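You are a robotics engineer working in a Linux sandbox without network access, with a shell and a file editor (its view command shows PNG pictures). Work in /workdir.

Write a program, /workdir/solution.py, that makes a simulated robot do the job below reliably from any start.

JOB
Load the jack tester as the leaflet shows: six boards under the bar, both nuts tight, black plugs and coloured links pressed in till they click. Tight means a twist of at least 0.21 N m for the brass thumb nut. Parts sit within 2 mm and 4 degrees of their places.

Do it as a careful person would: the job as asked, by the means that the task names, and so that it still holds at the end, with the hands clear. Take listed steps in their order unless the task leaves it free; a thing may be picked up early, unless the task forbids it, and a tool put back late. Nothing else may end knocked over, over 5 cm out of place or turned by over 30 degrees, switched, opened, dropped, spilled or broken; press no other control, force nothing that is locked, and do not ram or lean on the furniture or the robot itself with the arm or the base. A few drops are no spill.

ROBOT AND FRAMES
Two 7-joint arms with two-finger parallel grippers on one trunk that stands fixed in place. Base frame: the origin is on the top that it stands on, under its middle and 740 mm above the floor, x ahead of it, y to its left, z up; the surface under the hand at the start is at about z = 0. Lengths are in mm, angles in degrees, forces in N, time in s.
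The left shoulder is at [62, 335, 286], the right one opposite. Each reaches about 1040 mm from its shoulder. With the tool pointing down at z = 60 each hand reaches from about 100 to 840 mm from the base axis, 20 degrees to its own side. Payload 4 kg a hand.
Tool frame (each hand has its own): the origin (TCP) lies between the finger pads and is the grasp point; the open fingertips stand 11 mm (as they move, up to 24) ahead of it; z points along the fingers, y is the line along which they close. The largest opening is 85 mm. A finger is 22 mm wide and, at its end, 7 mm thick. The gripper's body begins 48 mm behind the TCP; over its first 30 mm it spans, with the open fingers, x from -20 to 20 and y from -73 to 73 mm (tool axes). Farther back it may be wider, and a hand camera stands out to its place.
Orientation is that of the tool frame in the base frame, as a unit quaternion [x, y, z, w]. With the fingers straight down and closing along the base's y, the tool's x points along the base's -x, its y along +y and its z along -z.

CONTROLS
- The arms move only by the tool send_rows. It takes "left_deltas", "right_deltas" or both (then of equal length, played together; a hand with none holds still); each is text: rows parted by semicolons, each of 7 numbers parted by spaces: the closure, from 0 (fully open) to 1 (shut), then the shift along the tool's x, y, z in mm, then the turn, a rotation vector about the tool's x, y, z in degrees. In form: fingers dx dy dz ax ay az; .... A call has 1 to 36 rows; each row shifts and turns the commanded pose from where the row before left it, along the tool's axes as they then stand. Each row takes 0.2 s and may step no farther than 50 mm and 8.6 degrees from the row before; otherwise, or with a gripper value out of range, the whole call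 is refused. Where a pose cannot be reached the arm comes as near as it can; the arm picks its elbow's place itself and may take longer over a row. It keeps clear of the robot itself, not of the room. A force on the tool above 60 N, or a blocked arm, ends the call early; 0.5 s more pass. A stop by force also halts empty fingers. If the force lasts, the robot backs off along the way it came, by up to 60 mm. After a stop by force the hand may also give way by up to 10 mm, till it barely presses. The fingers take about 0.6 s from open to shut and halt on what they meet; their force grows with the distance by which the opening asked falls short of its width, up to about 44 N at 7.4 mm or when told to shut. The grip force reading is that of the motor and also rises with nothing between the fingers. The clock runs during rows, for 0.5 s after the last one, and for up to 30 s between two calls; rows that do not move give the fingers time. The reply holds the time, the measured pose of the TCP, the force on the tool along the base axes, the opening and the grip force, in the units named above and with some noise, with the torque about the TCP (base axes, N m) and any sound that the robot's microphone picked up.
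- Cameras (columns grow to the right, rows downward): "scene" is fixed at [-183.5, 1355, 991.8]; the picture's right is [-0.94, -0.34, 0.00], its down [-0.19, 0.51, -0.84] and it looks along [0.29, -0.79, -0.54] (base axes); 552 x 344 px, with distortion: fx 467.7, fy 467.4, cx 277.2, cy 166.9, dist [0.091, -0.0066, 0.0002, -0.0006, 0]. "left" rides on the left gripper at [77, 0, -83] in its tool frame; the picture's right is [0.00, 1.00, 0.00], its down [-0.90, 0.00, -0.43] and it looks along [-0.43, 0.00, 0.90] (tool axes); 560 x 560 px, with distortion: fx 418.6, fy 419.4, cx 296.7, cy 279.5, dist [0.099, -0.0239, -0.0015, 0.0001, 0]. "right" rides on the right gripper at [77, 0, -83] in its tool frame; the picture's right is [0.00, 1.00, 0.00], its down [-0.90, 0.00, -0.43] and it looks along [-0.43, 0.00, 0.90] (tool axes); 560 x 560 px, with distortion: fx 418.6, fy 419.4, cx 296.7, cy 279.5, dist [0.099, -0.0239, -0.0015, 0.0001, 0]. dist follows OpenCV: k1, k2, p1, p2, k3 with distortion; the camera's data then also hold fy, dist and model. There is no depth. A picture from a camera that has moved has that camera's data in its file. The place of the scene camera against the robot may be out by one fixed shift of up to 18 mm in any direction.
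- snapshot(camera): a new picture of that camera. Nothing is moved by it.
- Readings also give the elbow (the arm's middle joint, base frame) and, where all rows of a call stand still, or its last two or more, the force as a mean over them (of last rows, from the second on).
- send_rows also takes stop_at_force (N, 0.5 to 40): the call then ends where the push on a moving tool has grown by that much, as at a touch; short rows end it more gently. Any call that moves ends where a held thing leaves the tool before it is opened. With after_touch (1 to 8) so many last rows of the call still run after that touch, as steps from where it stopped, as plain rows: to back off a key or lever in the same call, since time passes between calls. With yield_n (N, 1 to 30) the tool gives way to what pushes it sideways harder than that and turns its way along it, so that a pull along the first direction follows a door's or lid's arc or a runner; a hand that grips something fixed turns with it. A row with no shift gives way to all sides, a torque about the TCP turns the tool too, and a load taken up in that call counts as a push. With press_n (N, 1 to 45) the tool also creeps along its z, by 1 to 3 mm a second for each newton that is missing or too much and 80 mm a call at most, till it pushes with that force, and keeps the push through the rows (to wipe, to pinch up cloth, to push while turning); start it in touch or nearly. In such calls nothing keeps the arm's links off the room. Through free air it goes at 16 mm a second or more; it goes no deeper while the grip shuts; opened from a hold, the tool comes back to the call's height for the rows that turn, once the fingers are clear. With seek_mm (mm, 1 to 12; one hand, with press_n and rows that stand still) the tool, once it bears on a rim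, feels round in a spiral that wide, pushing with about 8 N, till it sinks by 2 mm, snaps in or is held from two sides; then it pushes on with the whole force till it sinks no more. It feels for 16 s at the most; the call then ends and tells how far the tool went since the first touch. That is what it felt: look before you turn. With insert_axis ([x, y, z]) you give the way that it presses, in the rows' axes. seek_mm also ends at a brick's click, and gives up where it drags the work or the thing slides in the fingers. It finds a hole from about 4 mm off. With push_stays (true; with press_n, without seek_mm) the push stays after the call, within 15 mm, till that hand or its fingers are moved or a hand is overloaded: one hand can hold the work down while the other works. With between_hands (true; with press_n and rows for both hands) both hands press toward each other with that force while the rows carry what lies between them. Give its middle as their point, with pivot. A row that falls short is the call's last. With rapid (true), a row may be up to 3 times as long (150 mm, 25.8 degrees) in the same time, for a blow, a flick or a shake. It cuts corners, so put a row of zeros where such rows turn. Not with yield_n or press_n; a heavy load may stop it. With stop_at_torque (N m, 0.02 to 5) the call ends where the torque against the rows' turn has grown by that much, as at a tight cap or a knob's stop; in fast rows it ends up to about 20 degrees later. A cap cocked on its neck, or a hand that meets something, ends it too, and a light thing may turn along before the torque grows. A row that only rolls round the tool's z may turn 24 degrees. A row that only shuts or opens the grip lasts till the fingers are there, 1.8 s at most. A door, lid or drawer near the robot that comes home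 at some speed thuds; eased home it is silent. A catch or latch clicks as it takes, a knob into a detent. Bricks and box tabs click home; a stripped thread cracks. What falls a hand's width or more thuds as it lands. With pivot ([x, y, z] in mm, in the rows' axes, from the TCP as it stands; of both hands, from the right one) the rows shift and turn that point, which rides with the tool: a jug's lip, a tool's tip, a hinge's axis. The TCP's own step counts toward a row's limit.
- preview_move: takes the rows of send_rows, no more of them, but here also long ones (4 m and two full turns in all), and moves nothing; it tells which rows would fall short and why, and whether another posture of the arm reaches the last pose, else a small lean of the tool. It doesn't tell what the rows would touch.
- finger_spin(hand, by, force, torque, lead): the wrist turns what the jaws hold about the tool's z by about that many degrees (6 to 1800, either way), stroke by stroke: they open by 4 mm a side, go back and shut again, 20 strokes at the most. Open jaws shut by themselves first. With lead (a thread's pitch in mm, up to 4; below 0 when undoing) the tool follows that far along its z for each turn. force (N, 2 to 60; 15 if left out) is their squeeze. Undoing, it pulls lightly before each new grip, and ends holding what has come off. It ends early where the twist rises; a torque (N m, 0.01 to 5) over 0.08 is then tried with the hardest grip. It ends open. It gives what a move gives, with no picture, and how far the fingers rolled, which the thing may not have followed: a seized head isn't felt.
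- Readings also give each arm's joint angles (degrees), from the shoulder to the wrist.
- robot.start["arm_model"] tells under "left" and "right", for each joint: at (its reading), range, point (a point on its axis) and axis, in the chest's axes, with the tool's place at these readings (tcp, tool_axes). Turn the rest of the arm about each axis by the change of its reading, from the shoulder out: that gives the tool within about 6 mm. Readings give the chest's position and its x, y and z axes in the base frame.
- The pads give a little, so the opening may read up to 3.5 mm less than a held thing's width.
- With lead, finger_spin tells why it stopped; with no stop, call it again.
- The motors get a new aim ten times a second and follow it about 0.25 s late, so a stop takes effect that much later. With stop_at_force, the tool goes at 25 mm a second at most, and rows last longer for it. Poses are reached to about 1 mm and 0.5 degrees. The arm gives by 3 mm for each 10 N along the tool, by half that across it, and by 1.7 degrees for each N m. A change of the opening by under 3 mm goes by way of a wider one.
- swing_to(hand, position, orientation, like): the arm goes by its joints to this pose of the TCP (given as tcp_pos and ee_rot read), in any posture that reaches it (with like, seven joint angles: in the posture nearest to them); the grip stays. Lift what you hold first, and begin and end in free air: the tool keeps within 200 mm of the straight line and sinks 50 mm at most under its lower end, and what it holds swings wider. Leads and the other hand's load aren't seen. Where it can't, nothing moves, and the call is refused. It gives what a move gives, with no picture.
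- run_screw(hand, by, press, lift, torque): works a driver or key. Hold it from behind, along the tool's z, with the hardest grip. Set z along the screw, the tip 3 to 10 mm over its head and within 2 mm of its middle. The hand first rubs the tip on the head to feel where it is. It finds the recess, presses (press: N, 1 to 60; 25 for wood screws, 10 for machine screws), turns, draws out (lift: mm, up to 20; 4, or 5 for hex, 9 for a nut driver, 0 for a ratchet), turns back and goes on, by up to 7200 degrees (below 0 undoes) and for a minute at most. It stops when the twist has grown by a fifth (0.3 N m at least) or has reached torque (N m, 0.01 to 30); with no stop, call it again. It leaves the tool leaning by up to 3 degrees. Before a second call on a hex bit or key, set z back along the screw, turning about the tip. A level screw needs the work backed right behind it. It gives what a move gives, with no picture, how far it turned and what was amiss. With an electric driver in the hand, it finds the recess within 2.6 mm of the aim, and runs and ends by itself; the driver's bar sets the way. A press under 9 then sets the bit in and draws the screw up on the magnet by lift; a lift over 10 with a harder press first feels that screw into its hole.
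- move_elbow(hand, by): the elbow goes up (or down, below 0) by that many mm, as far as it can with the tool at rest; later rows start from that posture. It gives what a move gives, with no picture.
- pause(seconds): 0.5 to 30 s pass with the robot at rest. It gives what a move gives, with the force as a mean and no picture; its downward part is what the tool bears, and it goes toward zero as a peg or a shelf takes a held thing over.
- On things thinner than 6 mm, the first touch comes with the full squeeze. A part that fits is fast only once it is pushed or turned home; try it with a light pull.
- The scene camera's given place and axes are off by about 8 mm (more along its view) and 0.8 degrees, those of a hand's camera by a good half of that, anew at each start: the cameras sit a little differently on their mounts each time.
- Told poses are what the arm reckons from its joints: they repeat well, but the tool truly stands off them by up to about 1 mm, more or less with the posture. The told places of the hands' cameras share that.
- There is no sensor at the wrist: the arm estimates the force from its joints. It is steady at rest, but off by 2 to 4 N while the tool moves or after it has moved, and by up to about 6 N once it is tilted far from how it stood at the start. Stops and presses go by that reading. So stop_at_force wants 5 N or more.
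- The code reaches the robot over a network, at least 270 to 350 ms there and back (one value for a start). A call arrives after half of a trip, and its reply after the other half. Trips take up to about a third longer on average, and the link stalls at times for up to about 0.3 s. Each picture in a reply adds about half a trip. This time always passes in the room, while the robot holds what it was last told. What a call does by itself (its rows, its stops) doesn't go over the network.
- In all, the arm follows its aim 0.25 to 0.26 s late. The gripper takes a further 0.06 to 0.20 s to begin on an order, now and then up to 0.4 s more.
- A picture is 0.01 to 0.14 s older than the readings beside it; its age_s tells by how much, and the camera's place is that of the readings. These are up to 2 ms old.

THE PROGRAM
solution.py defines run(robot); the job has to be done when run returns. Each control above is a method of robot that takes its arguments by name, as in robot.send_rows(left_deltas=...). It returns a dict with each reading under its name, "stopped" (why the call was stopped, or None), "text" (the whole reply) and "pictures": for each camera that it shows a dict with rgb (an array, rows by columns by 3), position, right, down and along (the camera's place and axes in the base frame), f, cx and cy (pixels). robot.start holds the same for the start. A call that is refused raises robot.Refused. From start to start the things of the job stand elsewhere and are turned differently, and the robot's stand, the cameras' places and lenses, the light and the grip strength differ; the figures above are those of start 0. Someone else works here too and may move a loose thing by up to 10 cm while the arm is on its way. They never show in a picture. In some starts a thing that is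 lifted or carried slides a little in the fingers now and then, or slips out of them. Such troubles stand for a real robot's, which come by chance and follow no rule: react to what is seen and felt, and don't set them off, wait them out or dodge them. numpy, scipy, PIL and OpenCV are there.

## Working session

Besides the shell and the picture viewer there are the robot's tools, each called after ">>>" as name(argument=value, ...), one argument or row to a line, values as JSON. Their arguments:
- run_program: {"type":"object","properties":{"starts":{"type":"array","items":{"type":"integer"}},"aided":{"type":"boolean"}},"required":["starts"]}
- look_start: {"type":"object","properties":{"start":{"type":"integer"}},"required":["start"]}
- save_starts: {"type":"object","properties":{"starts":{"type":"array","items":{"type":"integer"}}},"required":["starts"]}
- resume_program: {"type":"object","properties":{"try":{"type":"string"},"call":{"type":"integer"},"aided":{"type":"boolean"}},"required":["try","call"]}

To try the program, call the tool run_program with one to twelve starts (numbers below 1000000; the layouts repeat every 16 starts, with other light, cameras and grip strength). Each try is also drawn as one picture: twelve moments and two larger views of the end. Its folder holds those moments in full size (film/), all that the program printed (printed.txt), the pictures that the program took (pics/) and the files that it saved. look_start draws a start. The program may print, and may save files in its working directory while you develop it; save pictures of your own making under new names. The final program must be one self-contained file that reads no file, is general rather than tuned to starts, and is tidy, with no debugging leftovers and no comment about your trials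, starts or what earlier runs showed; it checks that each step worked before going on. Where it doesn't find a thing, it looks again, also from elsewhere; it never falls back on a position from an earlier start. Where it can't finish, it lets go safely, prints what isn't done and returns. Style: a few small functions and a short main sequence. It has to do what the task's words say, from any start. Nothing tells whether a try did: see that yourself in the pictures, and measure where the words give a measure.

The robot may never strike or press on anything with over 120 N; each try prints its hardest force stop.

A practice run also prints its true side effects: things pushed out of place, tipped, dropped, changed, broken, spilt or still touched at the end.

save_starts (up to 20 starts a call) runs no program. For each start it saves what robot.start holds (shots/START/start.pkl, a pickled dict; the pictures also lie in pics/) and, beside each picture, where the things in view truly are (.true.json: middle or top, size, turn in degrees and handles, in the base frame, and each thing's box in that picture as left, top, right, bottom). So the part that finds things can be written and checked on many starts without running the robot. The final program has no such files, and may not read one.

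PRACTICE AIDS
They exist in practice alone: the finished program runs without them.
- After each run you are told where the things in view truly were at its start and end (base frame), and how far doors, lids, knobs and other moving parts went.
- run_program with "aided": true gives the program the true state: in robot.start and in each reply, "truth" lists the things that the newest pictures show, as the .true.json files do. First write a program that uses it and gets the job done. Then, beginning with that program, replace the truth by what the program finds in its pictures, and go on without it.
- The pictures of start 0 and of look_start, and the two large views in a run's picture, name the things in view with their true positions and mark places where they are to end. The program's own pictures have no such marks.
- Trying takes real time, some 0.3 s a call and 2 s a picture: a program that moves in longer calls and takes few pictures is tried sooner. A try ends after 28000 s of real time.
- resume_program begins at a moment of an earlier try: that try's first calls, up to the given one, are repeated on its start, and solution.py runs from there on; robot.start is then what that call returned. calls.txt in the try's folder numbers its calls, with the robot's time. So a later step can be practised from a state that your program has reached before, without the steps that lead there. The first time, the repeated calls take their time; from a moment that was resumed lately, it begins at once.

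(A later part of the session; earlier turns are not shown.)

```bash
cd /workdir/dev && cat build.sh && cat src/00*.py src/10_geometry.py src/20_models.py
```

```text
#!/bin/bash
# build.sh [extra ...]: core.py = the sources; solution.py = the sources + extras
cd /workdir; python3 - "$@" <<'P'
import glob,sys
s='\n\n\n'.join(open(f).read().strip('\n') for f in sorted(glob.glob('dev/src/*.py')))+'\n'
open('dev/core.py','w').write(s)
for f in sys.argv[1:]: s+='\n\n'+open(f).read()
compile(s,'solution.py','exec'); open('solution.py','w').write(s)
P
"""Load the jack tester: six boards, the clamp bar, two thumb nuts, six test plugs, three links.

The hand cameras are calibrated on the tester. Parts are found by fitting their shapes to the
pictures, and every grip is planned against a model of the bench. Lengths are in mm, angles in
degrees, forces in N. A frame is a 4 x 4 matrix; most helpers also take stacks of frames.
"""
from contextlib import suppress
from dataclasses import dataclass, field, replace
from functools import cached_property, lru_cache
from itertools import combinations, product

import cv2
import numpy as np
from numpy.linalg import inv, norm
from scipy.spatial import ConvexHull
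from scipy.spatial.transform import Rotation

X, Y, Z = np.eye(3)


class Setback(Exception):
    """A step did not work out."""


# ---------------------------------------------------------------- geometry

def frame(at=(0, 0, 0), turn=(0, 0, 0)):
    """The frame at a place, turned by a rotation vector."""
    at, turn = np.broadcast_arrays(np.asarray(at, float), np.asarray(turn, float))
    T = np.tile(np.eye(4), at.shape[:-1] + (1, 1))
    axes = Rotation.from_rotvec(np.radians(turn).reshape(-1, 3)).as_matrix()
    T[..., :3, :3], T[..., :3, 3] = axes.reshape(at.shape + (3,)), at
    return T


def turned(axis, angle):
    return frame(turn=np.multiply.outer(angle, axis))


def moved(T, shift=(0, 0, 0), turn=(0, 0, 0)):
    """T shifted, and turned about its own origin, along the outer axes."""
    return frame(T[..., :3, 3] + shift, turn) @ frame(-T[..., :3, 3]) @ T


def offset(A, B):
    """The shift and the turn that take A to B, as moved() wants them."""
    turn = Rotation.from_matrix(B[:3, :3] @ A[:3, :3].T).as_rotvec(degrees=True)
    return B[:3, 3] - A[:3, 3], turn


def combined(*stacks):
    """Every product of one frame from each stack."""
    result = np.eye(4)[None]
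    for stack in stacks:
        result = (result[:, None] @ np.reshape(stack, (-1, 4, 4))).reshape(-1, 4, 4)
    return result


def carry(T, points):
    """Points given in the frame T, in outer coordinates."""
    return points @ np.swapaxes(T[..., :3, :3], -1, -2) + T[..., None, :3, 3]


def unit(vector):
    return vector / np.maximum(norm(vector, axis=-1, keepdims=True), 1e-9)


def angle_between(a, b):
    return np.degrees(np.arccos(np.clip(np.sum(unit(a) * unit(b), -1), -1, 1)))


class Solid:
    """A convex body of one colour."""

    def __init__(self, points, colour=None, planes=None):
        self.points, self.colour = np.asarray(points, float), colour
        if planes is None:
            planes = np.unique(ConvexHull(self.points).equations.round(5), axis=0)
        self.planes = planes
        self.low, self.high = self.points.min(0), self.points.max(0)

    def at(self, T):
        return Solid(carry(T, self.points), self.colour, self.planes @ inv(T))

    def distance(self, points):
        return (points @ self.planes[:, :3].T + self.planes[:, 3]).max(-1)


def placed(solids, T):
    return [solid.at(T) for solid in solids]


def prism(corners, z, colour=None):
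    return Solid([(x, y, height) for x, y in corners for height in z], colour)


def box(x, y, z, colour=None):
    return prism(product(x, y), z, colour)


def circle(x, y, radius, corners=20):
    angles = np.arange(corners) * 2 * np.pi / corners
    return np.c_[x + radius * np.cos(angles), y + radius * np.sin(angles)]


def rounded_box(x, y, radius, z, colour=None):
    middles = product((x[0] + radius, x[1] - radius), (y[0] + radius, y[1] - radius))
    return prism(np.vstack([circle(*middle, radius, 12) for middle in middles]), z, colour)


def lathed(x, y, profile, colour=None):
    """An upright round body from (radius, height) pairs."""
    corners = 20 if max(profile)[0] > 3 else 12
    return Solid([(*p, z) for radius, z in profile for p in circle(x, y, radius, corners)], colour)


def post(x, y, radius, z, colour=None):
    return lathed(x, y, [(radius, height) for height in z], colour)


def capsule(a, b, radius):
    ball = 1.08 * radius * unit(np.array([p for p in product((-1, 0, 1), repeat=3) if any(p)]))
    return Solid(np.vstack([ball + a, ball + b]))


def lattice(x, y, z, step):
    """Points that cover the faces of a box."""
    ticks = [np.linspace(a, b, int(np.ceil(abs(b - a) / step)) + 1) for a, b in (x, y, z)]
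    points = np.array(list(product(*ticks)))
    return points[((points == points[0]) | (points == points[-1])).any(1)]


def clearance(points, solids, radii=0.0, enough=20.0):
    """For each set of points (or balls) the gap to the nearest solid, at most `enough`."""
    flat = points.reshape(-1, 3)
    radii = np.broadcast_to(radii, points.shape[:-1]).ravel()
    gaps = np.full(len(flat), float(enough))
    if len(flat):
        reach = radii + enough
        low, high = (flat - reach[:, None]).T.copy(), (flat + reach[:, None]).T.copy()
        least, most = low.min(1), high.max(1)
        for solid in solids:
            if (solid.low > most).any() or (solid.high < least).any():
                continue
            near = np.flatnonzero((low[2] < solid.high[2]) & (low[1] < solid.high[1]) & (high[1] > solid.low[1]))
            near = near[(low[0, near] < solid.high[0]) & (high[0, near] > solid.low[0])]
            gaps[near] = np.minimum(gaps[near], solid.distance(flat[near]) - radii[near])
    return gaps.reshape(points.shape[:-1]).min(-1)


def first_hits(eye, points, solids):
    """Where each ray from the eye enters each solid: 1 is at its point, inf is a miss."""
    planes = np.vstack([solid.planes for solid in solids]).astype(np.float32)
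    starts = np.cumsum([0] + [len(solid.planes) for solid in solids[:-1]])
    rate = planes[:, :3] @ (points - eye).T.astype(np.float32)
    rate[rate == 0] = 1e-9
    cut = -(planes[:, :3] @ eye + planes[:, 3]).astype(np.float32)[:, None] / rate
    ends = list(starts[1:]) + [len(planes)]
    entering, leaving = np.where(rate < 0, cut, 0), np.where(rate > 0, cut, np.inf)
    enter = np.array([entering[a:b].max(0) for a, b in zip(starts, ends)])
    leave = np.array([leaving[a:b].min(0) for a, b in zip(starts, ends)])
    return np.where(enter < leave, enter, np.inf).T


def hidden(eye, points, solids):
    """Which points lie behind a solid, seen from the eye."""
    if not len(points):
        return np.zeros(0, bool)
    middle, spread = (points.min(0) + points.max(0)) / 2, np.ptp(points, axis=0) / 2
    cuts = (np.array([(solid.low - spread, solid.high + spread) for solid in solids]) - eye) / (middle - eye + 1e-9)
    crossed = np.maximum(cuts.min(1).max(1), 0) < np.minimum(cuts.max(1).min(1), 1)
    near = [solid for solid, on_the_way in zip(solids, crossed) if on_the_way]
    return first_hits(eye, points, near or solids[:1]).min(1) < 1 - 3 / norm(points - eye, axis=1)


def directions(count):
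    """Unit vectors spread evenly over the sphere."""
    z, angle = 1 - (2 * np.arange(count) + 1) / count, np.arange(count) * np.pi * (3 - 5 ** 0.5)
    return np.c_[np.sqrt(1 - z * z) * np.cos(angle), np.sqrt(1 - z * z) * np.sin(angle), z]


def upright(up):
    """The least turn that takes a vector to the vertical."""
    return frame(turn=unit(np.cross(up, Z) + 1e-7 * X) * angle_between(up, Z)[..., None])
# ---------------------------------------------------------------- shapes of the parts and the station
# The tester's frame lies on the bench under its middle, with x toward the link sockets.

DECK, DECK_TINT = 36.0, (0.95, 1, 1.03)
JACK_X, JACK_YS, STUD_YS = -18.0, (100, 60, 20, -20, -60, -100), (142, -142)
SOCKET_X, SOCKET_YS = 45.0, {"blue": -90, "yellow": 0, "red": 90}
STUD_TOP, THREAD_PITCH = 64.0, 1.25


def board_shape():
    corners = [(-6, -22), (15, -22), (15, 22), (-15, 22), (-15, -13)]
    return [prism(corners, (0.1, 1.5)), prism(corners, (1.5, 1.6), "white"), prism(corners, (0, 0.1), "white"),
            post(0, 8, 9, (1.6, 10), "black"),
            box((-13.3, -8), (3, 13), (1.6, 6.5), "black"),
            box((8, 13.3), (5, 11), (1.6, 5.5), "black"),
            lathed(0, 8, [(5.5, 10), (5.5, 18), (4.5, 18.8)], "pin")]


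def bar_shape():
    holes = [(x, 6.3) for x in JACK_YS] + [(x, 4.6) for x in STUD_YS]
    return [rounded_box((-156, 156), (-13, 13), 3, (-3.8, 3.8))] + [
        solid for side in (1, -1) for solid in
        [rounded_box((-156, 156), (-13, 13), 3, (3.8 * side, 4 * side), "steel")]
        + [post(x, 0, radius, (4 * side, 4.05 * side), "hole") for x, radius in holes]]


def nut_shape():
    return [post(0, 0, 13.8, (-2.5, 7.5), "brass"), post(0, 0, 8, (-7.5, -2.5), "brass")] + [
        post(0, 0, 4.15, (7.5 * side, 7.55 * side), "hole") for side in (1, -1)]


def plug_shape():
    return [lathed(0, 0, [(6.4, -3), (6.4, 19.6), (4.8, 21.3)], "black"),
            post(0, 0, 6.5, (-8, -3), "pin"),
            lathed(0, 0, [(0.7, -21.5), (1.75, -19.5), (1.75, -8)], "brass")]


def link_shape(colour):
    return [rounded_box((-16.5, 16.5), (-6.5, 6.5), 4, (-4.5, 19.3), colour)] + [
        lathed(x, 0, [(1, -19.5), (1.7, -18), (1.7, -4.5)], "pin") for x in (-9.5, 9.5)]


def nest_shape():
    """The orange frame with its pockets, and the sockets: what the tester is located by."""
    z = (DECK + 0.3, DECK + 2.3)
    ribs = [(-126.3, -115.4), (115.4, 126.3)] + [(y + 15.4, y + 24.6) for y in JACK_YS[1:]]
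    solids = [box(x, (-126.3, 126.3), z, "orange") for x in ((-57.3, -48.4), (-3.6, 5.3))]
    solids += [box((-50, 0), y, z, "orange") for y in ribs]
    solids += [prism([(-50, y + 4.6), (-50, y + 17), (-37.6, y + 17)], z, "orange") for y in JACK_YS]
    return solids + [post(SOCKET_X, y + side, 7.5, (DECK + 1.6, DECK + 2), colour)
                     for colour, y in SOCKET_YS.items() for side in (-9.5, 9.5)]


def fixture_shapes():
    """The tester and the holders that are screwed down round it."""
    solids = [box((-75, 75), (-160, 160), (0, DECK)),
              box((-94, 104), (195, 320), (0, 6)),
              box((-94, 104), (-323, -198), (0, 17)),
              box((117, 163), (-147, 147), (0, 5)),
              box((-84, 84), (-546, -367), (0, 12))]
    solids += [box((123, 157), (y - 5, y + 5), (5, 17)) for y in (-121, 121)]
    solids += [post(77, y, 3.5, (17, 26)) for y in (-234, -286)]
    for y in STUD_YS:
        solids += [post(JACK_X, y, 9, (DECK, DECK + 10)), post(JACK_X, y, 4, (DECK + 10, STUD_TOP))]
    return solids


def easel(x, y):
    """The room taken by a leaflet that leans back from a foot line at x."""
    return Solid([(x + back, side, z) for side in y for back, z in ((-2, 0), (138, 266), (195, 266), (195, 0))])


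def neighbour_shapes():
    """The walls, and the other kits on both sides, all to be left alone."""
    solids = [post(x, y, 8, (12, top)) for x, top in ((55, 22), (0, 22), (-55, 38)) for y in (-392, -434, -476, -518)]
    return solids + [box((-4, 14), (-392, -366), (12, 24)), post(0, -518, 10, (12, 36)),
                     box((112, 178), (-664, -496), (0, 36)), box((-74, 26), (-782, -576), (0, 24)),
                     box((-90, 180), (-1050, -690), (0, 60)),
                     box((-200, 440), (630, 1500), (0, 170)), easel(150, (630, 1500)),
                     box((435, 600), (-1500, 1500), (0, 1500)), box((-900, 600), (-1500, -1290), (0, 1500))]


BENCH = box((-900, 1500), (-2000, 2000), (-50, 0))
MAST = [post(0, 0, 48, (0, 62)), box((-110, 64), (-28, 34), (55, 92)), capsule((0, 0, 90), (-150, 0, 760), 28)]cat: 'src/00*.py': No such file or directory
```

```bash
cd /workdir/dev && cat src/30_arm.py src/40_view.py src/45_fit.py
```

```text
# ---------------------------------------------------------------- the arms

OPEN = 85.0
CAMERA = frame((77, 0, -83), (0, -25.45, 0)) @ turned(Z, 90)
SWIVELS = np.repeat([0, -25, 25, -50, 50, -80, 80], 2)
FLIPS = np.tile([1, -1], len(SWIVELS) // 2)


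def tip_reach(gap):
    """How far the fingertips stand ahead of the TCP at an opening."""
    return np.sqrt(57.15 ** 2 - (gap / 2 - 6) ** 2) - 32.9


def closure(gap):
    return float(np.interp(gap, (0, 8.4, 17.2, 30, 42, 64.4, 85), (1, 0.9, 0.8, 0.65, 0.5, 0.25, 0)))


def finger_boxes(gap):
    """Pad, backing and knuckle of each finger as (x, y, z) ranges in the tool frame."""
    half, tip = gap / 2, tip_reach(gap)
    one = [((-11, 11), (half, half + 7), (tip - 38, tip)),
           ((-8, 8), (half + 7, half + 13.5), (tip - 38, tip - 4)),
           ((-19, 19), (half, half + 13), (tip - 52, tip - 38)),
           ((-14, 14), (half + 13, half + 31), (tip - 54, tip - 42))]
    return [(x, (side * y[0], side * y[1]), z) for side in (1, -1) for x, y, z in one]


def pad_shape():
    """The rubber pads of the open fingers."""
    corners = [(x * side, z) for side in (1, -1) for x, z in ((11, -26.8), (11, 9.6), (9.6, 11))]
    return [Solid([(x, side * y, z) for x, z in corners for y in (42.6, 44)], "black") for side in (1, -1)]


@lru_cache(maxsize=None)
def finger_solids(gap):
    half, tip = gap / 2, tip_reach(gap)
    linkage = [(half, tip - 45), (half + 32, tip - 45), (68, -70), (66, -92), (6, -92)]
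    return [box(*ranges) for ranges in finger_boxes(gap)] + [
        Solid([(x, side * y, z) for x in (-20, 20) for y, z in linkage]) for side in (1, -1)]


@lru_cache(maxsize=None)
def hand_balls(gap):
    """Middles and radii of balls that cover the gripper and its camera."""
    fingers = np.vstack([lattice(*ranges, step) for ranges, step in zip(finger_boxes(gap), 2 * (4.5, 6.5, 13, 13))])
    groups = [(fingers, 0),
              (lattice((-9, 9), (-56 - gap / 10, 56 + gap / 10), (-80, -59), 19), 13),
              (lattice((72, 91), (-7, 7), (-106, -91), 20), 13),
              (lattice((-48, -38), (-14, 14), (-110, -91), 20), 13),
              (lattice((50, 72), (-36, 36), (-156, -154), 24), 20),
              (np.outer((-118, -145, -175), Z), 43)]
    return (np.vstack([points for points, _ in groups]),
            np.concatenate([np.full(len(points), float(radius)) for points, radius in groups]))


def hand_clearance(tools, gap, solids, enough=20.0):
    points, radii = hand_balls(round(gap))
    return clearance(carry(tools, points), solids, radii, enough)


def plane_turn(angle, i, j):
    """Rotation matrices that turn axis i toward axis j by angles in radians."""
    R = np.tile(np.eye(3), np.shape(angle) + (1, 1))
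    R[..., i, i] = R[..., j, j] = np.cos(angle)
    R[..., j, i] = np.sin(angle)
    R[..., i, j] = -R[..., j, i]
    return R


def roll_and_bend(roll, bend):
    return plane_turn(roll, 0, 1) @ plane_turn(bend, 2, 0)


class Chain:
    """Kinematics of one arm, whose joints roll and bend in turn."""
    RADII = np.array([52, 52, 52, 55, 48, 46, 46, 48, 45, 44])

    def __init__(self, model, chest):
        points = np.array(model["point"] + [model["tcp"]]) + chest
        axes, tool = unit(np.array(model["axis"])), np.array(model["tool_axes"]).T
        for n, reading in enumerate(model["at"]):
            back = turned(axes[n], -reading)[:3, :3]
            points[n + 1:] = (points[n + 1:] - points[n]) @ back.T + points[n]
            axes[n + 1:], tool = axes[n + 1:] @ back.T, back @ tool
        self.signs, self.limits, self.tool_axes = np.sign(axes.sum(1)), np.array(model["range"]), tool.round()
        self.shoulder = np.r_[points[0, :2], points[1, 2]]
        self.upper = np.array([0, points[2, 1] - points[0, 1], points[3, 2] - points[1, 2]])
        self.fore = np.array([0, points[5, 1] - points[2, 1], points[5, 2] - points[3, 2]])
        self.hand = points[7, 2] - points[5, 2]

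    def forward(self, joints):
        """The tool frame, the elbow and the wrist."""
        t = np.moveaxis(np.radians(joints * self.signs), -1, 0)
        upper = roll_and_bend(t[0], t[1])
        fore = upper @ roll_and_bend(t[2], t[3])
        elbow = self.shoulder + upper @ self.upper
        wrist = elbow + fore @ self.fore
        tool = np.tile(np.eye(4), t.shape[1:] + (1, 1))
        tool[..., :3, :3] = fore @ roll_and_bend(t[4], t[5]) @ plane_turn(t[6], 0, 1) @ self.tool_axes
        tool[..., :3, 3] = wrist + tool[..., :3, 2] * self.hand
        return tool, elbow, wrist

    def inverse(self, tool, swivel=SWIVELS, flip=FLIPS):
        """Joint angles for each swivel of the upper arm and flip of the wrist; NaN out of reach."""
        tool = tool[..., None, :, :]
        w = tool[..., :3, 3] - tool[..., :3, 2] * self.hand - self.shoulder
        (_, ay, az), (_, by, bz) = self.upper, self.fore
        t3 = np.radians(swivel) * self.signs[2]
        cos3, sin3 = np.cos(t3), np.sin(t3)
        rest = (np.sum(w * w, -1) - self.upper @ self.upper - self.fore @ self.fore) / 2 - ay * by * cos3
        with np.errstate(invalid="ignore"):
            t4 = np.arctan2(ay * sin3, az) + np.arccos(rest / (bz * np.hypot(az, ay * sin3)))
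            vx, vy = bz * np.sin(t4) * cos3 - by * sin3, ay + by * cos3 + bz * np.sin(t4) * sin3
            out = np.sqrt(w[..., 0] ** 2 + w[..., 1] ** 2 - vy ** 2)
        t2 = np.arctan2(out, w[..., 2]) - np.arctan2(vx, az + bz * np.cos(t4))
        t1 = np.arctan2(w[..., 1], w[..., 0]) - np.arctan2(vy, out)
        t3 = np.broadcast_to(t3, t4.shape)
        M = np.swapaxes(roll_and_bend(t1, t2) @ roll_and_bend(t3, t4), -1, -2) @ tool[..., :3, :3] @ self.tool_axes.T
        t5 = np.arctan2(flip * M[..., 1, 2], flip * M[..., 0, 2])
        t6 = flip * np.arccos(np.clip(M[..., 2, 2], -1, 1))
        t7 = np.arctan2(flip * M[..., 2, 1], -flip * M[..., 2, 0])
        return (np.degrees(np.stack([t1, t2, t3, t4, t5, t6, t7], -1)) * self.signs + 180) % 360 - 180

    def like(self, joints, tool):
        """Joint angles for another tool frame in the same kind of posture."""
        flip = 1 if joints[5] * self.signs[5] >= 0 else -1
        return self.inverse(tool, joints[2:3], np.array([flip]))[..., 0, :]

    def strain(self, joints):
        """A cost for awkward postures, infinite beyond the joints' ranges."""
        room = np.nan_to_num(np.minimum(joints - self.limits[:, 0], self.limits[:, 1] - joints), nan=-1)
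        cost = np.maximum(0, 1 - room / (15, 15, 15, 6, 20, 12, 20)).sum(-1) * 2 + np.abs(joints[..., 2]) / 60
        cost += np.clip(1 - joints[..., 5] * self.signs[5] / 15, 0, 1) + np.maximum(0, 3 - joints[..., 3] / 12)
        return np.where(room.min(-1) > 1, cost, np.inf)

    def stroke_strain(self, start, end):
        """Postures at the start of a short straight stroke, and the cost of making it in each."""
        first, last = self.inverse(start), self.inverse(end)
        jump = np.nan_to_num(np.abs(first - last).max(-1))
        cost = np.maximum(self.strain(first), self.strain(last)) + jump / 60
        return first, np.where(jump < 70, cost, np.inf)

    def balls(self, joints):
        """Middles of balls, with RADII, that cover the arm from mid upper arm to the gripper."""
        tool, elbow, wrist = self.forward(joints)
        middles = [self.shoulder + (elbow - self.shoulder) * k for k in (0.4, 0.6, 0.8, 1)]
        middles += [elbow + (wrist - elbow) * k for k in (0.25, 0.5, 0.75, 1)]
        return np.stack(middles + [wrist + tool[..., :3, 2] * k for k in (50, 100)], -2)


def rows_along(path, grip):
    """Rows that lead from each frame of a path to the next."""
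    steps = inv(path[:-1]) @ path[1:]
    turns = Rotation.from_matrix(steps[:, :3, :3]).as_rotvec(degrees=True)
    return np.c_[np.full(len(steps), grip), steps[:, :3, 3], turns]


def straight(start, end, step):
    shift, turn = offset(start, end)
    count = int(max(norm(shift) / step, norm(turn) / 8.4)) + 1
    share = np.linspace(0, 1, count + 1)[:, None]
    return moved(start, share * shift, share * turn)


class Arm:
    """One arm with its gripper and camera."""

    def __init__(self, robot, side, readings):
        self.robot, self.side, self.readings = robot, side, readings
        self.chain = Chain(robot.start["arm_model"][side], robot.start["chest position"])
        x, y, z = self.chain.shoulder
        self.column = [post(x, y, 48, (0, 170)), box((x - 58, x), (y - 25, y + 25), (0, 100)),
                       capsule((x, y, 220), (x, y, z), 66)]
        self.parked = np.array([np.sign(y) * 80, -3, 0, 112, 0, 71, 0]) * self.chain.signs
        self.mount, self.correction, self.gains = CAMERA, np.eye(4), np.float32((0.97, 1, 0.92))
        self.grip = 0.0
        self.load = None

    def read(self, name):
        return np.array(self.readings[f"{self.side}_{name}"], float)

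    @property
    def tool(self):
        return self.correction @ self.told

    @property
    def told(self):
        return frame(self.read("tcp_pos"), Rotation.from_quat(self.read("ee_rot")).as_rotvec(degrees=True))

    @property
    def joints(self):
        return self.read("joint angles")

    @property
    def gap(self):
        return float(np.clip(self.read("finger_gap"), 0, OPEN))

    def solids(self, joints):
        tool, elbow, wrist = self.chain.forward(joints)
        return [capsule(self.chain.shoulder, elbow, 58), capsule(elbow, wrist, 56),
                capsule(wrist, tool[:3, 3] - 100 * tool[:3, 2], 48),
                box((-58, 102), (-48, 48), (-170, -80)).at(tool), box((-21, 21), (-75, 75), (-95, 25)).at(tool)]

    def call(self, control, **arguments):
        try:
            reply = getattr(self.robot, control)(**arguments)
        except self.robot.Refused as refusal:
            raise Setback(f"{control} was refused: {refusal}") from refusal
        self.readings.update(reply)
        return reply

    def play(self, rows, **options):
        for first in range(0, len(rows), 36):
            text = "; ".join(" ".join(f"{value:.4f}" for value in row) for row in rows[first:first + 36])
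            reply = self.call("send_rows", **{f"{self.side}_deltas": text}, **options)
            if reply["stopped"]:
                break
        return reply

    def still(self, count):
        return np.tile([self.grip, 0, 0, 0, 0, 0, 0], (count, 1))

    def glide(self, *goals, step=30.0, settle=1, **options):
        """Go straight from frame to frame."""
        starts = (self.tool,) + goals[:-1]
        rows = [rows_along(straight(a, b, step), self.grip) for a, b in zip(starts, goals)]
        return self.play(np.vstack(rows + [self.still(settle)]), **options)

    def set_gap(self, gap):
        self.grip = closure(gap)
        return self.play(self.still(1))

    def follow(self, path):
        """Lead the tool along a path of joint angles."""
        tools = self.chain.forward(path)[0]
        marks = [0]
        for n in range(1, len(tools) - 1):
            shift, turn = offset(tools[marks[-1]], tools[n + 1])
            if norm(shift) > (30 if self.load else 45) or norm(turn) > 8.2:
                marks.append(n)
        return self.glide(*tools[marks[1:]], tools[-1], step=49)

    def is_at(self, tool, within=6.0):
        shift, turn = offset(self.tool, tool)
        return norm(shift) < within and norm(turn) < 2.5

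    def swing(self, joints):
        tool = self.chain.forward(joints)[0]
        return self.call("swing_to", hand=self.side, position=tool[:3, 3].tolist(), like=joints.tolist(),
                         orientation=Rotation.from_matrix(tool[:3, :3]).as_quat().tolist())
# ---------------------------------------------------------------- pictures

ANY = (-9, 9)
PALETTE = {  # the mix of red, green and blue that it stands out by; ranges of redness, blueness and brightness
    "white": ((1, 0, 0), (-0.12, 0.1), (-0.15, 0.1), (0.25, 9)),
    "paper": ((1, 0, 0), (-0.02, 0.15), (-0.25, -0.07), (-0.4, 9)),
    "steel": ((1, 0, 0), (-0.15, 0.1), (-0.15, 0.1), (-0.3, 9)),
    "pin": ((1, 0, 0), (-0.25, 0.3), (-0.9, 0.1), (-0.9, 9)),
    "black": ((0, -0.5, -0.5), (-0.15, 0.2), (-0.2, 0.2), (-9, -0.35)),
    "hole": ((-1, 0, 0), ANY, ANY, (-9, 0)),
    "brass": ((1, 0, -1), (-0.1, 0.35), (-1.1, -0.2), ANY),
    "yellow": ((1, 0, -1), (-0.1, 0.25), (-9, -0.2), ANY),
    "orange": ((0, 0, -1), (0.15, 0.9), (-9, -0.15), ANY),
    "red": ((1, -1, 0), (0.4, 9), (-0.2, 0.15), ANY),
    "blue": ((0, -1.5, 1.5), ANY, (0.28, 9), ANY)}
COLOURS = list(PALETTE)
CHANNELS = np.array([entry[0] for entry in PALETTE.values()], np.float32)
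RANGES = np.array([entry[1:] for entry in PALETTE.values()], np.float32)


def ramp(value, low, high):
    return np.clip((value - low) / (high - low), 0, 1)


class View:
    """A hand camera's picture, with where it was taken from."""

    def __init__(self, picture, tool, arm, gap, blockers):
        self.rgb, self.arm = cv2.GaussianBlur(picture["rgb"], (0, 0), 0.6), arm
        self.brightness = float(np.percentile(self.rgb[::4, ::4, 1], 55))
        self.matrix = np.array([[picture["f"], 0, picture["cx"]],
                                [0, picture.get("fy", picture["f"]), picture["cy"]], [0, 0, 1]])
        self.lens = np.array(picture.get("dist", np.zeros(5)), float)
        axes = np.array([picture["right"], picture["down"], picture["along"]]).T
        self.told = frame(tool[:3, 3], Rotation.from_matrix(axes @ CAMERA[:3, :3].T).as_rotvec(degrees=True))
        self.blockers = blockers + placed(finger_solids(round(gap)), self.tool)

    @property
    def tool(self):
        return self.arm.correction @ self.told

    @property
    def camera(self):
        return self.tool @ self.arm.mount

    @property
    def eye(self):
        return self.camera[:3, 3]

    def project(self, points, pose=np.eye(4)):
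        """The pixels of points that are given in the frame `pose`."""
        x, y, depth = np.moveaxis(carry((inv(self.camera) @ pose).astype(points.dtype), points), -1, 0)
        x, y = x / np.maximum(depth, 5), y / np.maximum(depth, 5)
        k1, k2, p1, p2, k3 = self.lens.tolist()
        (fx, _, cx), (_, fy, cy), _ = self.matrix.tolist()
        r2 = np.minimum(x * x + y * y, 1.3)
        swell = 1 + r2 * (k1 + r2 * (k2 + r2 * k3)) + 2 * (p1 * y + p2 * x)
        return np.stack([(x * swell + p2 * r2) * fx + cx, (y * swell + p1 * r2) * fy + cy], -1)

    def on_level(self, pixels, height):
        """The points at a height that these pixels show."""
        flat = cv2.undistortPoints(np.reshape(pixels, (-1, 1, 2)).astype(float), self.matrix, self.lens)[:, 0]
        return self.slid(carry(self.camera, np.c_[flat, np.ones(len(flat))]), height)

    def slid(self, points, height):
        """Points moved along their lines of sight to a height."""
        eye = self.eye
        return eye + (points - eye) * ((height - eye[2]) / np.minimum(points[..., 2] - eye[2], -0.02))[..., None]

    def shows(self, points, cover=()):
        """Which points are in the picture and not behind anything."""
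        pixels = self.project(points)
        framed = ((pixels >= 3) & (pixels < np.array(self.rgb.shape[1::-1]) - 3)).all(-1)
        return framed & ~hidden(self.eye, points, self.blockers + list(cover))

    def scale(self, point):
        """Pixels per mm at a point."""
        camera = self.camera
        return self.matrix[0, 0] / max((point - camera[:3, 3]) @ camera[:3, 2], 20)

    def sample(self, pixels):
        """The colours at these pixels, without the camera's cast."""
        flat = pixels.reshape(-1, pixels.shape[-2], 2).astype(np.float32)
        values = cv2.remap(self.rgb, flat, None, cv2.INTER_LINEAR, borderValue=(0, 255, 0))
        return values.reshape(pixels.shape[:-1] + (3,)) * self.arm.gains

    def likeness(self, samples, colours):
        """How well samples fit colours of the palette, from 0 to 1."""
        red, green, blue = np.moveaxis(np.log(samples + 6), -1, 0)
        traits = red - green, blue - green, green - float(np.log(self.brightness + 6))
        off = np.float32(0)
        for n, (trait, soft) in enumerate(zip(traits, (0.15, 0.13, 0.45))):
            off = np.maximum(off, np.maximum(RANGES[:, n, 0][colours] - trait, trait - RANGES[:, n, 1][colours]) / soft)
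        return 1 - np.minimum(off, 1)
# ---------------------------------------------------------------- fitting shapes to pictures

def rim(solid, eye, spacing):
    """Points on the outline of one solid as the eye sees it, and the outward normals there."""
    rays = solid.points - eye
    ahead = unit(rays.mean(0))
    across = np.linalg.svd(ahead[None])[2][1:]
    loop = cv2.convexHull((rays @ across.T / (rays @ ahead)[:, None]).astype(np.float32), returnPoints=False)[:, 0]
    corners, sides = rays[loop], rays[np.roll(loop, -1)] - rays[loop]
    normals = np.cross(sides, unit(corners + sides / 2))
    run = np.r_[0, np.cumsum(norm(normals, axis=1))]
    count = max(6, round(run[-1] / spacing))
    share, n = np.modf(np.interp((np.arange(count) + 0.5) * run[-1] / count, run, np.arange(len(run))))
    n = n.astype(int)
    return eye + corners[n] + share[:, None] * sides[n], unit(normals[n]) * -np.sign(normals[n] @ ahead)[:, None]


def outline(solids, eye, spacing, margin=0.6):
    """Points, outward normals and inner colours of the colour borders that the eye sees on a body."""
    rims = {n: rim(solid, eye, spacing) for n, solid in enumerate(solids) if solid.colour}
    points, normals = (np.vstack(arrays) for arrays in zip(*rims.values()))
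    owners = np.repeat(list(rims), [len(points) for points, _ in rims.values()])
    hits = first_hits(eye, np.vstack([points + step * normals for step in (-margin, 0.05, margin)]), solids)
    inner, beside, outer = np.where(np.isfinite(hits.min(1)), hits.argmin(1), -1).reshape(3, -1)
    colours = np.array([COLOURS.index(solid.colour) if solid.colour else -1 for solid in solids] + [-1])
    keep = (inner == owners) & (colours[beside] != colours[owners]) & (colours[outer] != colours[owners])
    return points[keep], normals[keep], colours[owners[keep]]


def spacing_for(solids):
    return 0.5 + norm(solids[0].high - solids[0].low) / 60


def seen_outline(view, solids, pose, cover):
    """The part of a body's outline that the picture shows, and its share of the whole."""
    points, normals, colours = outline(solids, carry(inv(pose), view.eye[None])[0], spacing_for(solids))
    keep = view.shows(carry(pose, np.vstack([points + normals, points - normals])), cover).reshape(2, -1).all(0)
    return points[keep], normals[keep], colours[keep], keep.sum() / max(len(keep), 1)


def find_edges(view, points, normals, colours, reach):
    """How far along each normal the picture shows that colour's border, and how clearly (0 to 1)."""
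    pixels = view.project(points)
    across = view.project(points + normals) - pixels
    scale = norm(across, axis=1)
    steps = np.arange(-2 * reach - 3, 2 * reach + 4) / 2
    profile = view.sample(pixels[:, None] + steps[:, None] * unit(across)[:, None])
    signal = np.einsum("nsc,nc->ns", profile, CHANNELS[colours])
    drop, steps = signal[:, :-4] - signal[:, 4:], steps[3:-3]
    before, here, after = drop[:, :-2], drop[:, 1:-1], drop[:, 2:]
    strength = here / (profile[:, 3:-3].mean(-1) + 15) * ((here >= before) & (here > after))
    pick = np.arange(len(points)), (np.sqrt(np.maximum(strength - 0.05, 0)) * np.exp(-0.7 * (steps / reach) ** 2)).argmax(1)
    fine = 0.25 * (after - before)[pick] / np.maximum((2 * here - before - after)[pick], 1e-6)
    return (steps[pick[1]] + fine.clip(-0.25, 0.25)), scale, ramp(strength[pick], 0.05, 0.2)


def levers(points, normals, origin):
    """How far points move along their normals for each mm of shift and each degree of turn about the origin."""
    return np.c_[normals, np.radians(np.cross(points - origin, normals))]


def edge_equations(view, border, pose, reach):
    """Weighted points, normals and misses of an outline against the picture."""
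    points, normals = carry(pose, border[0]), border[1] @ pose[:3, :3].T
    miss, scale, clarity = find_edges(view, points, normals, border[2], reach)
    weight = np.sqrt(clarity / (1 + (miss / (0.25 * reach)) ** 2))
    return points, normals * (scale * weight)[:, None], miss * weight


def calibrate(arm, views, tester):
    """Fit the camera's mount to the nest and the open fingers; returns where this arm finds the tester."""
    nest, pads, start = nest_shape(), pad_shape(), tester
    slack = np.array([30, 30, 1, 0.03, 0.03, 5, 3, 3, 3, 0.3, 0.3, 0.3])
    for reach in (30, 30, 20, 12, 8, 6, 5, 5, 3, 3, 2, 2):
        rows = [np.diag(1 / slack)]
        misses = [np.concatenate(offset(tester, start) + offset(np.eye(4), inv(arm.mount) @ CAMERA)) / slack]
        for view, on_bench in product(views, (1, 0) if reach < 6 else (1,)):
            border = seen_outline(view, nest, tester, []) if on_bench else outline(pads, arm.mount[:3, 3], 1)
            points, normals, miss = edge_equations(view, border, tester if on_bench else view.tool, reach)
            local = carry(inv(view.camera), points), normals @ view.camera[:3, :3]
            rows.append(np.c_[on_bench * levers(points, normals, tester[:3, 3]), -levers(*local, 0)])
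            misses.append(miss)
        step = np.linalg.lstsq(np.vstack(rows), np.concatenate(misses), rcond=None)[0]
        tester, arm.mount = moved(tester, step[:3], step[3:6]), arm.mount @ frame(step[6:9], step[9:])
    spots = carry(tester, lattice((15, 30), (-100, 100), (DECK, DECK), 5))
    deck = np.vstack([view.sample(view.project(spots))[view.shows(spots)] for view in views])
    deck = deck[deck[:, 1] <= np.median(deck[:, 1])]
    arm.gains = (arm.gains * DECK_TINT / np.median(deck / deck[:, 1:2], 0)).astype(np.float32)
    return tester


def fit(solids, pose, views, cover, slack=(20, 20, 5, 15, 15, 30), axes=np.eye(3), reach=3.0):
    """Move a body onto its edges in the pictures. Slack is how far it may shift and turn about these axes."""
    start, stiffness = pose, np.kron(np.eye(2), axes.T) / np.array(slack)[:, None]
    for n, span in enumerate((reach, reach, reach / 2, 1, 0.7)):
        if n % 2 == 0:
            borders = [(view, seen_outline(view, solids, pose, cover)) for view in views]
        rows, misses = [stiffness], [stiffness @ np.concatenate(offset(pose, start))]
        for view, border in borders:
            if len(border[0]):
                points, normals, miss = edge_equations(view, border, pose, max(2, round(span * view.scale(pose[:3, 3]))))
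                rows.append(0.5 * levers(points, normals, pose[:3, 3]))
                misses.append(0.5 * miss)
        step = np.linalg.lstsq(np.vstack(rows), np.concatenate(misses), rcond=None)[0]
        pose = moved(pose, step[:3], step[3:])
    return pose


def agreement(solids, pose, view, cover):
    """How many mm of a body's outline the picture bears out, how many are in sight, and what share of all that is."""
    points, normals, colours, visible = seen_outline(view, solids, pose, cover)
    if not len(points):
        return 0.0, 0.0, 0.0
    points, normals = carry(pose, points), normals @ pose[:3, :3].T
    miss, scale, clarity = find_edges(view, points, normals, colours, max(2, round(view.scale(pose[:3, 3]))))
    close = ramp(np.abs(miss) / np.maximum(1, 0.5 * scale), 2, 0.6)
    like = view.likeness(view.sample(view.project(points - 1.3 * normals)), colours)
    return np.sum(clarity * close * like) * spacing_for(solids), len(points) * spacing_for(solids), visible
```

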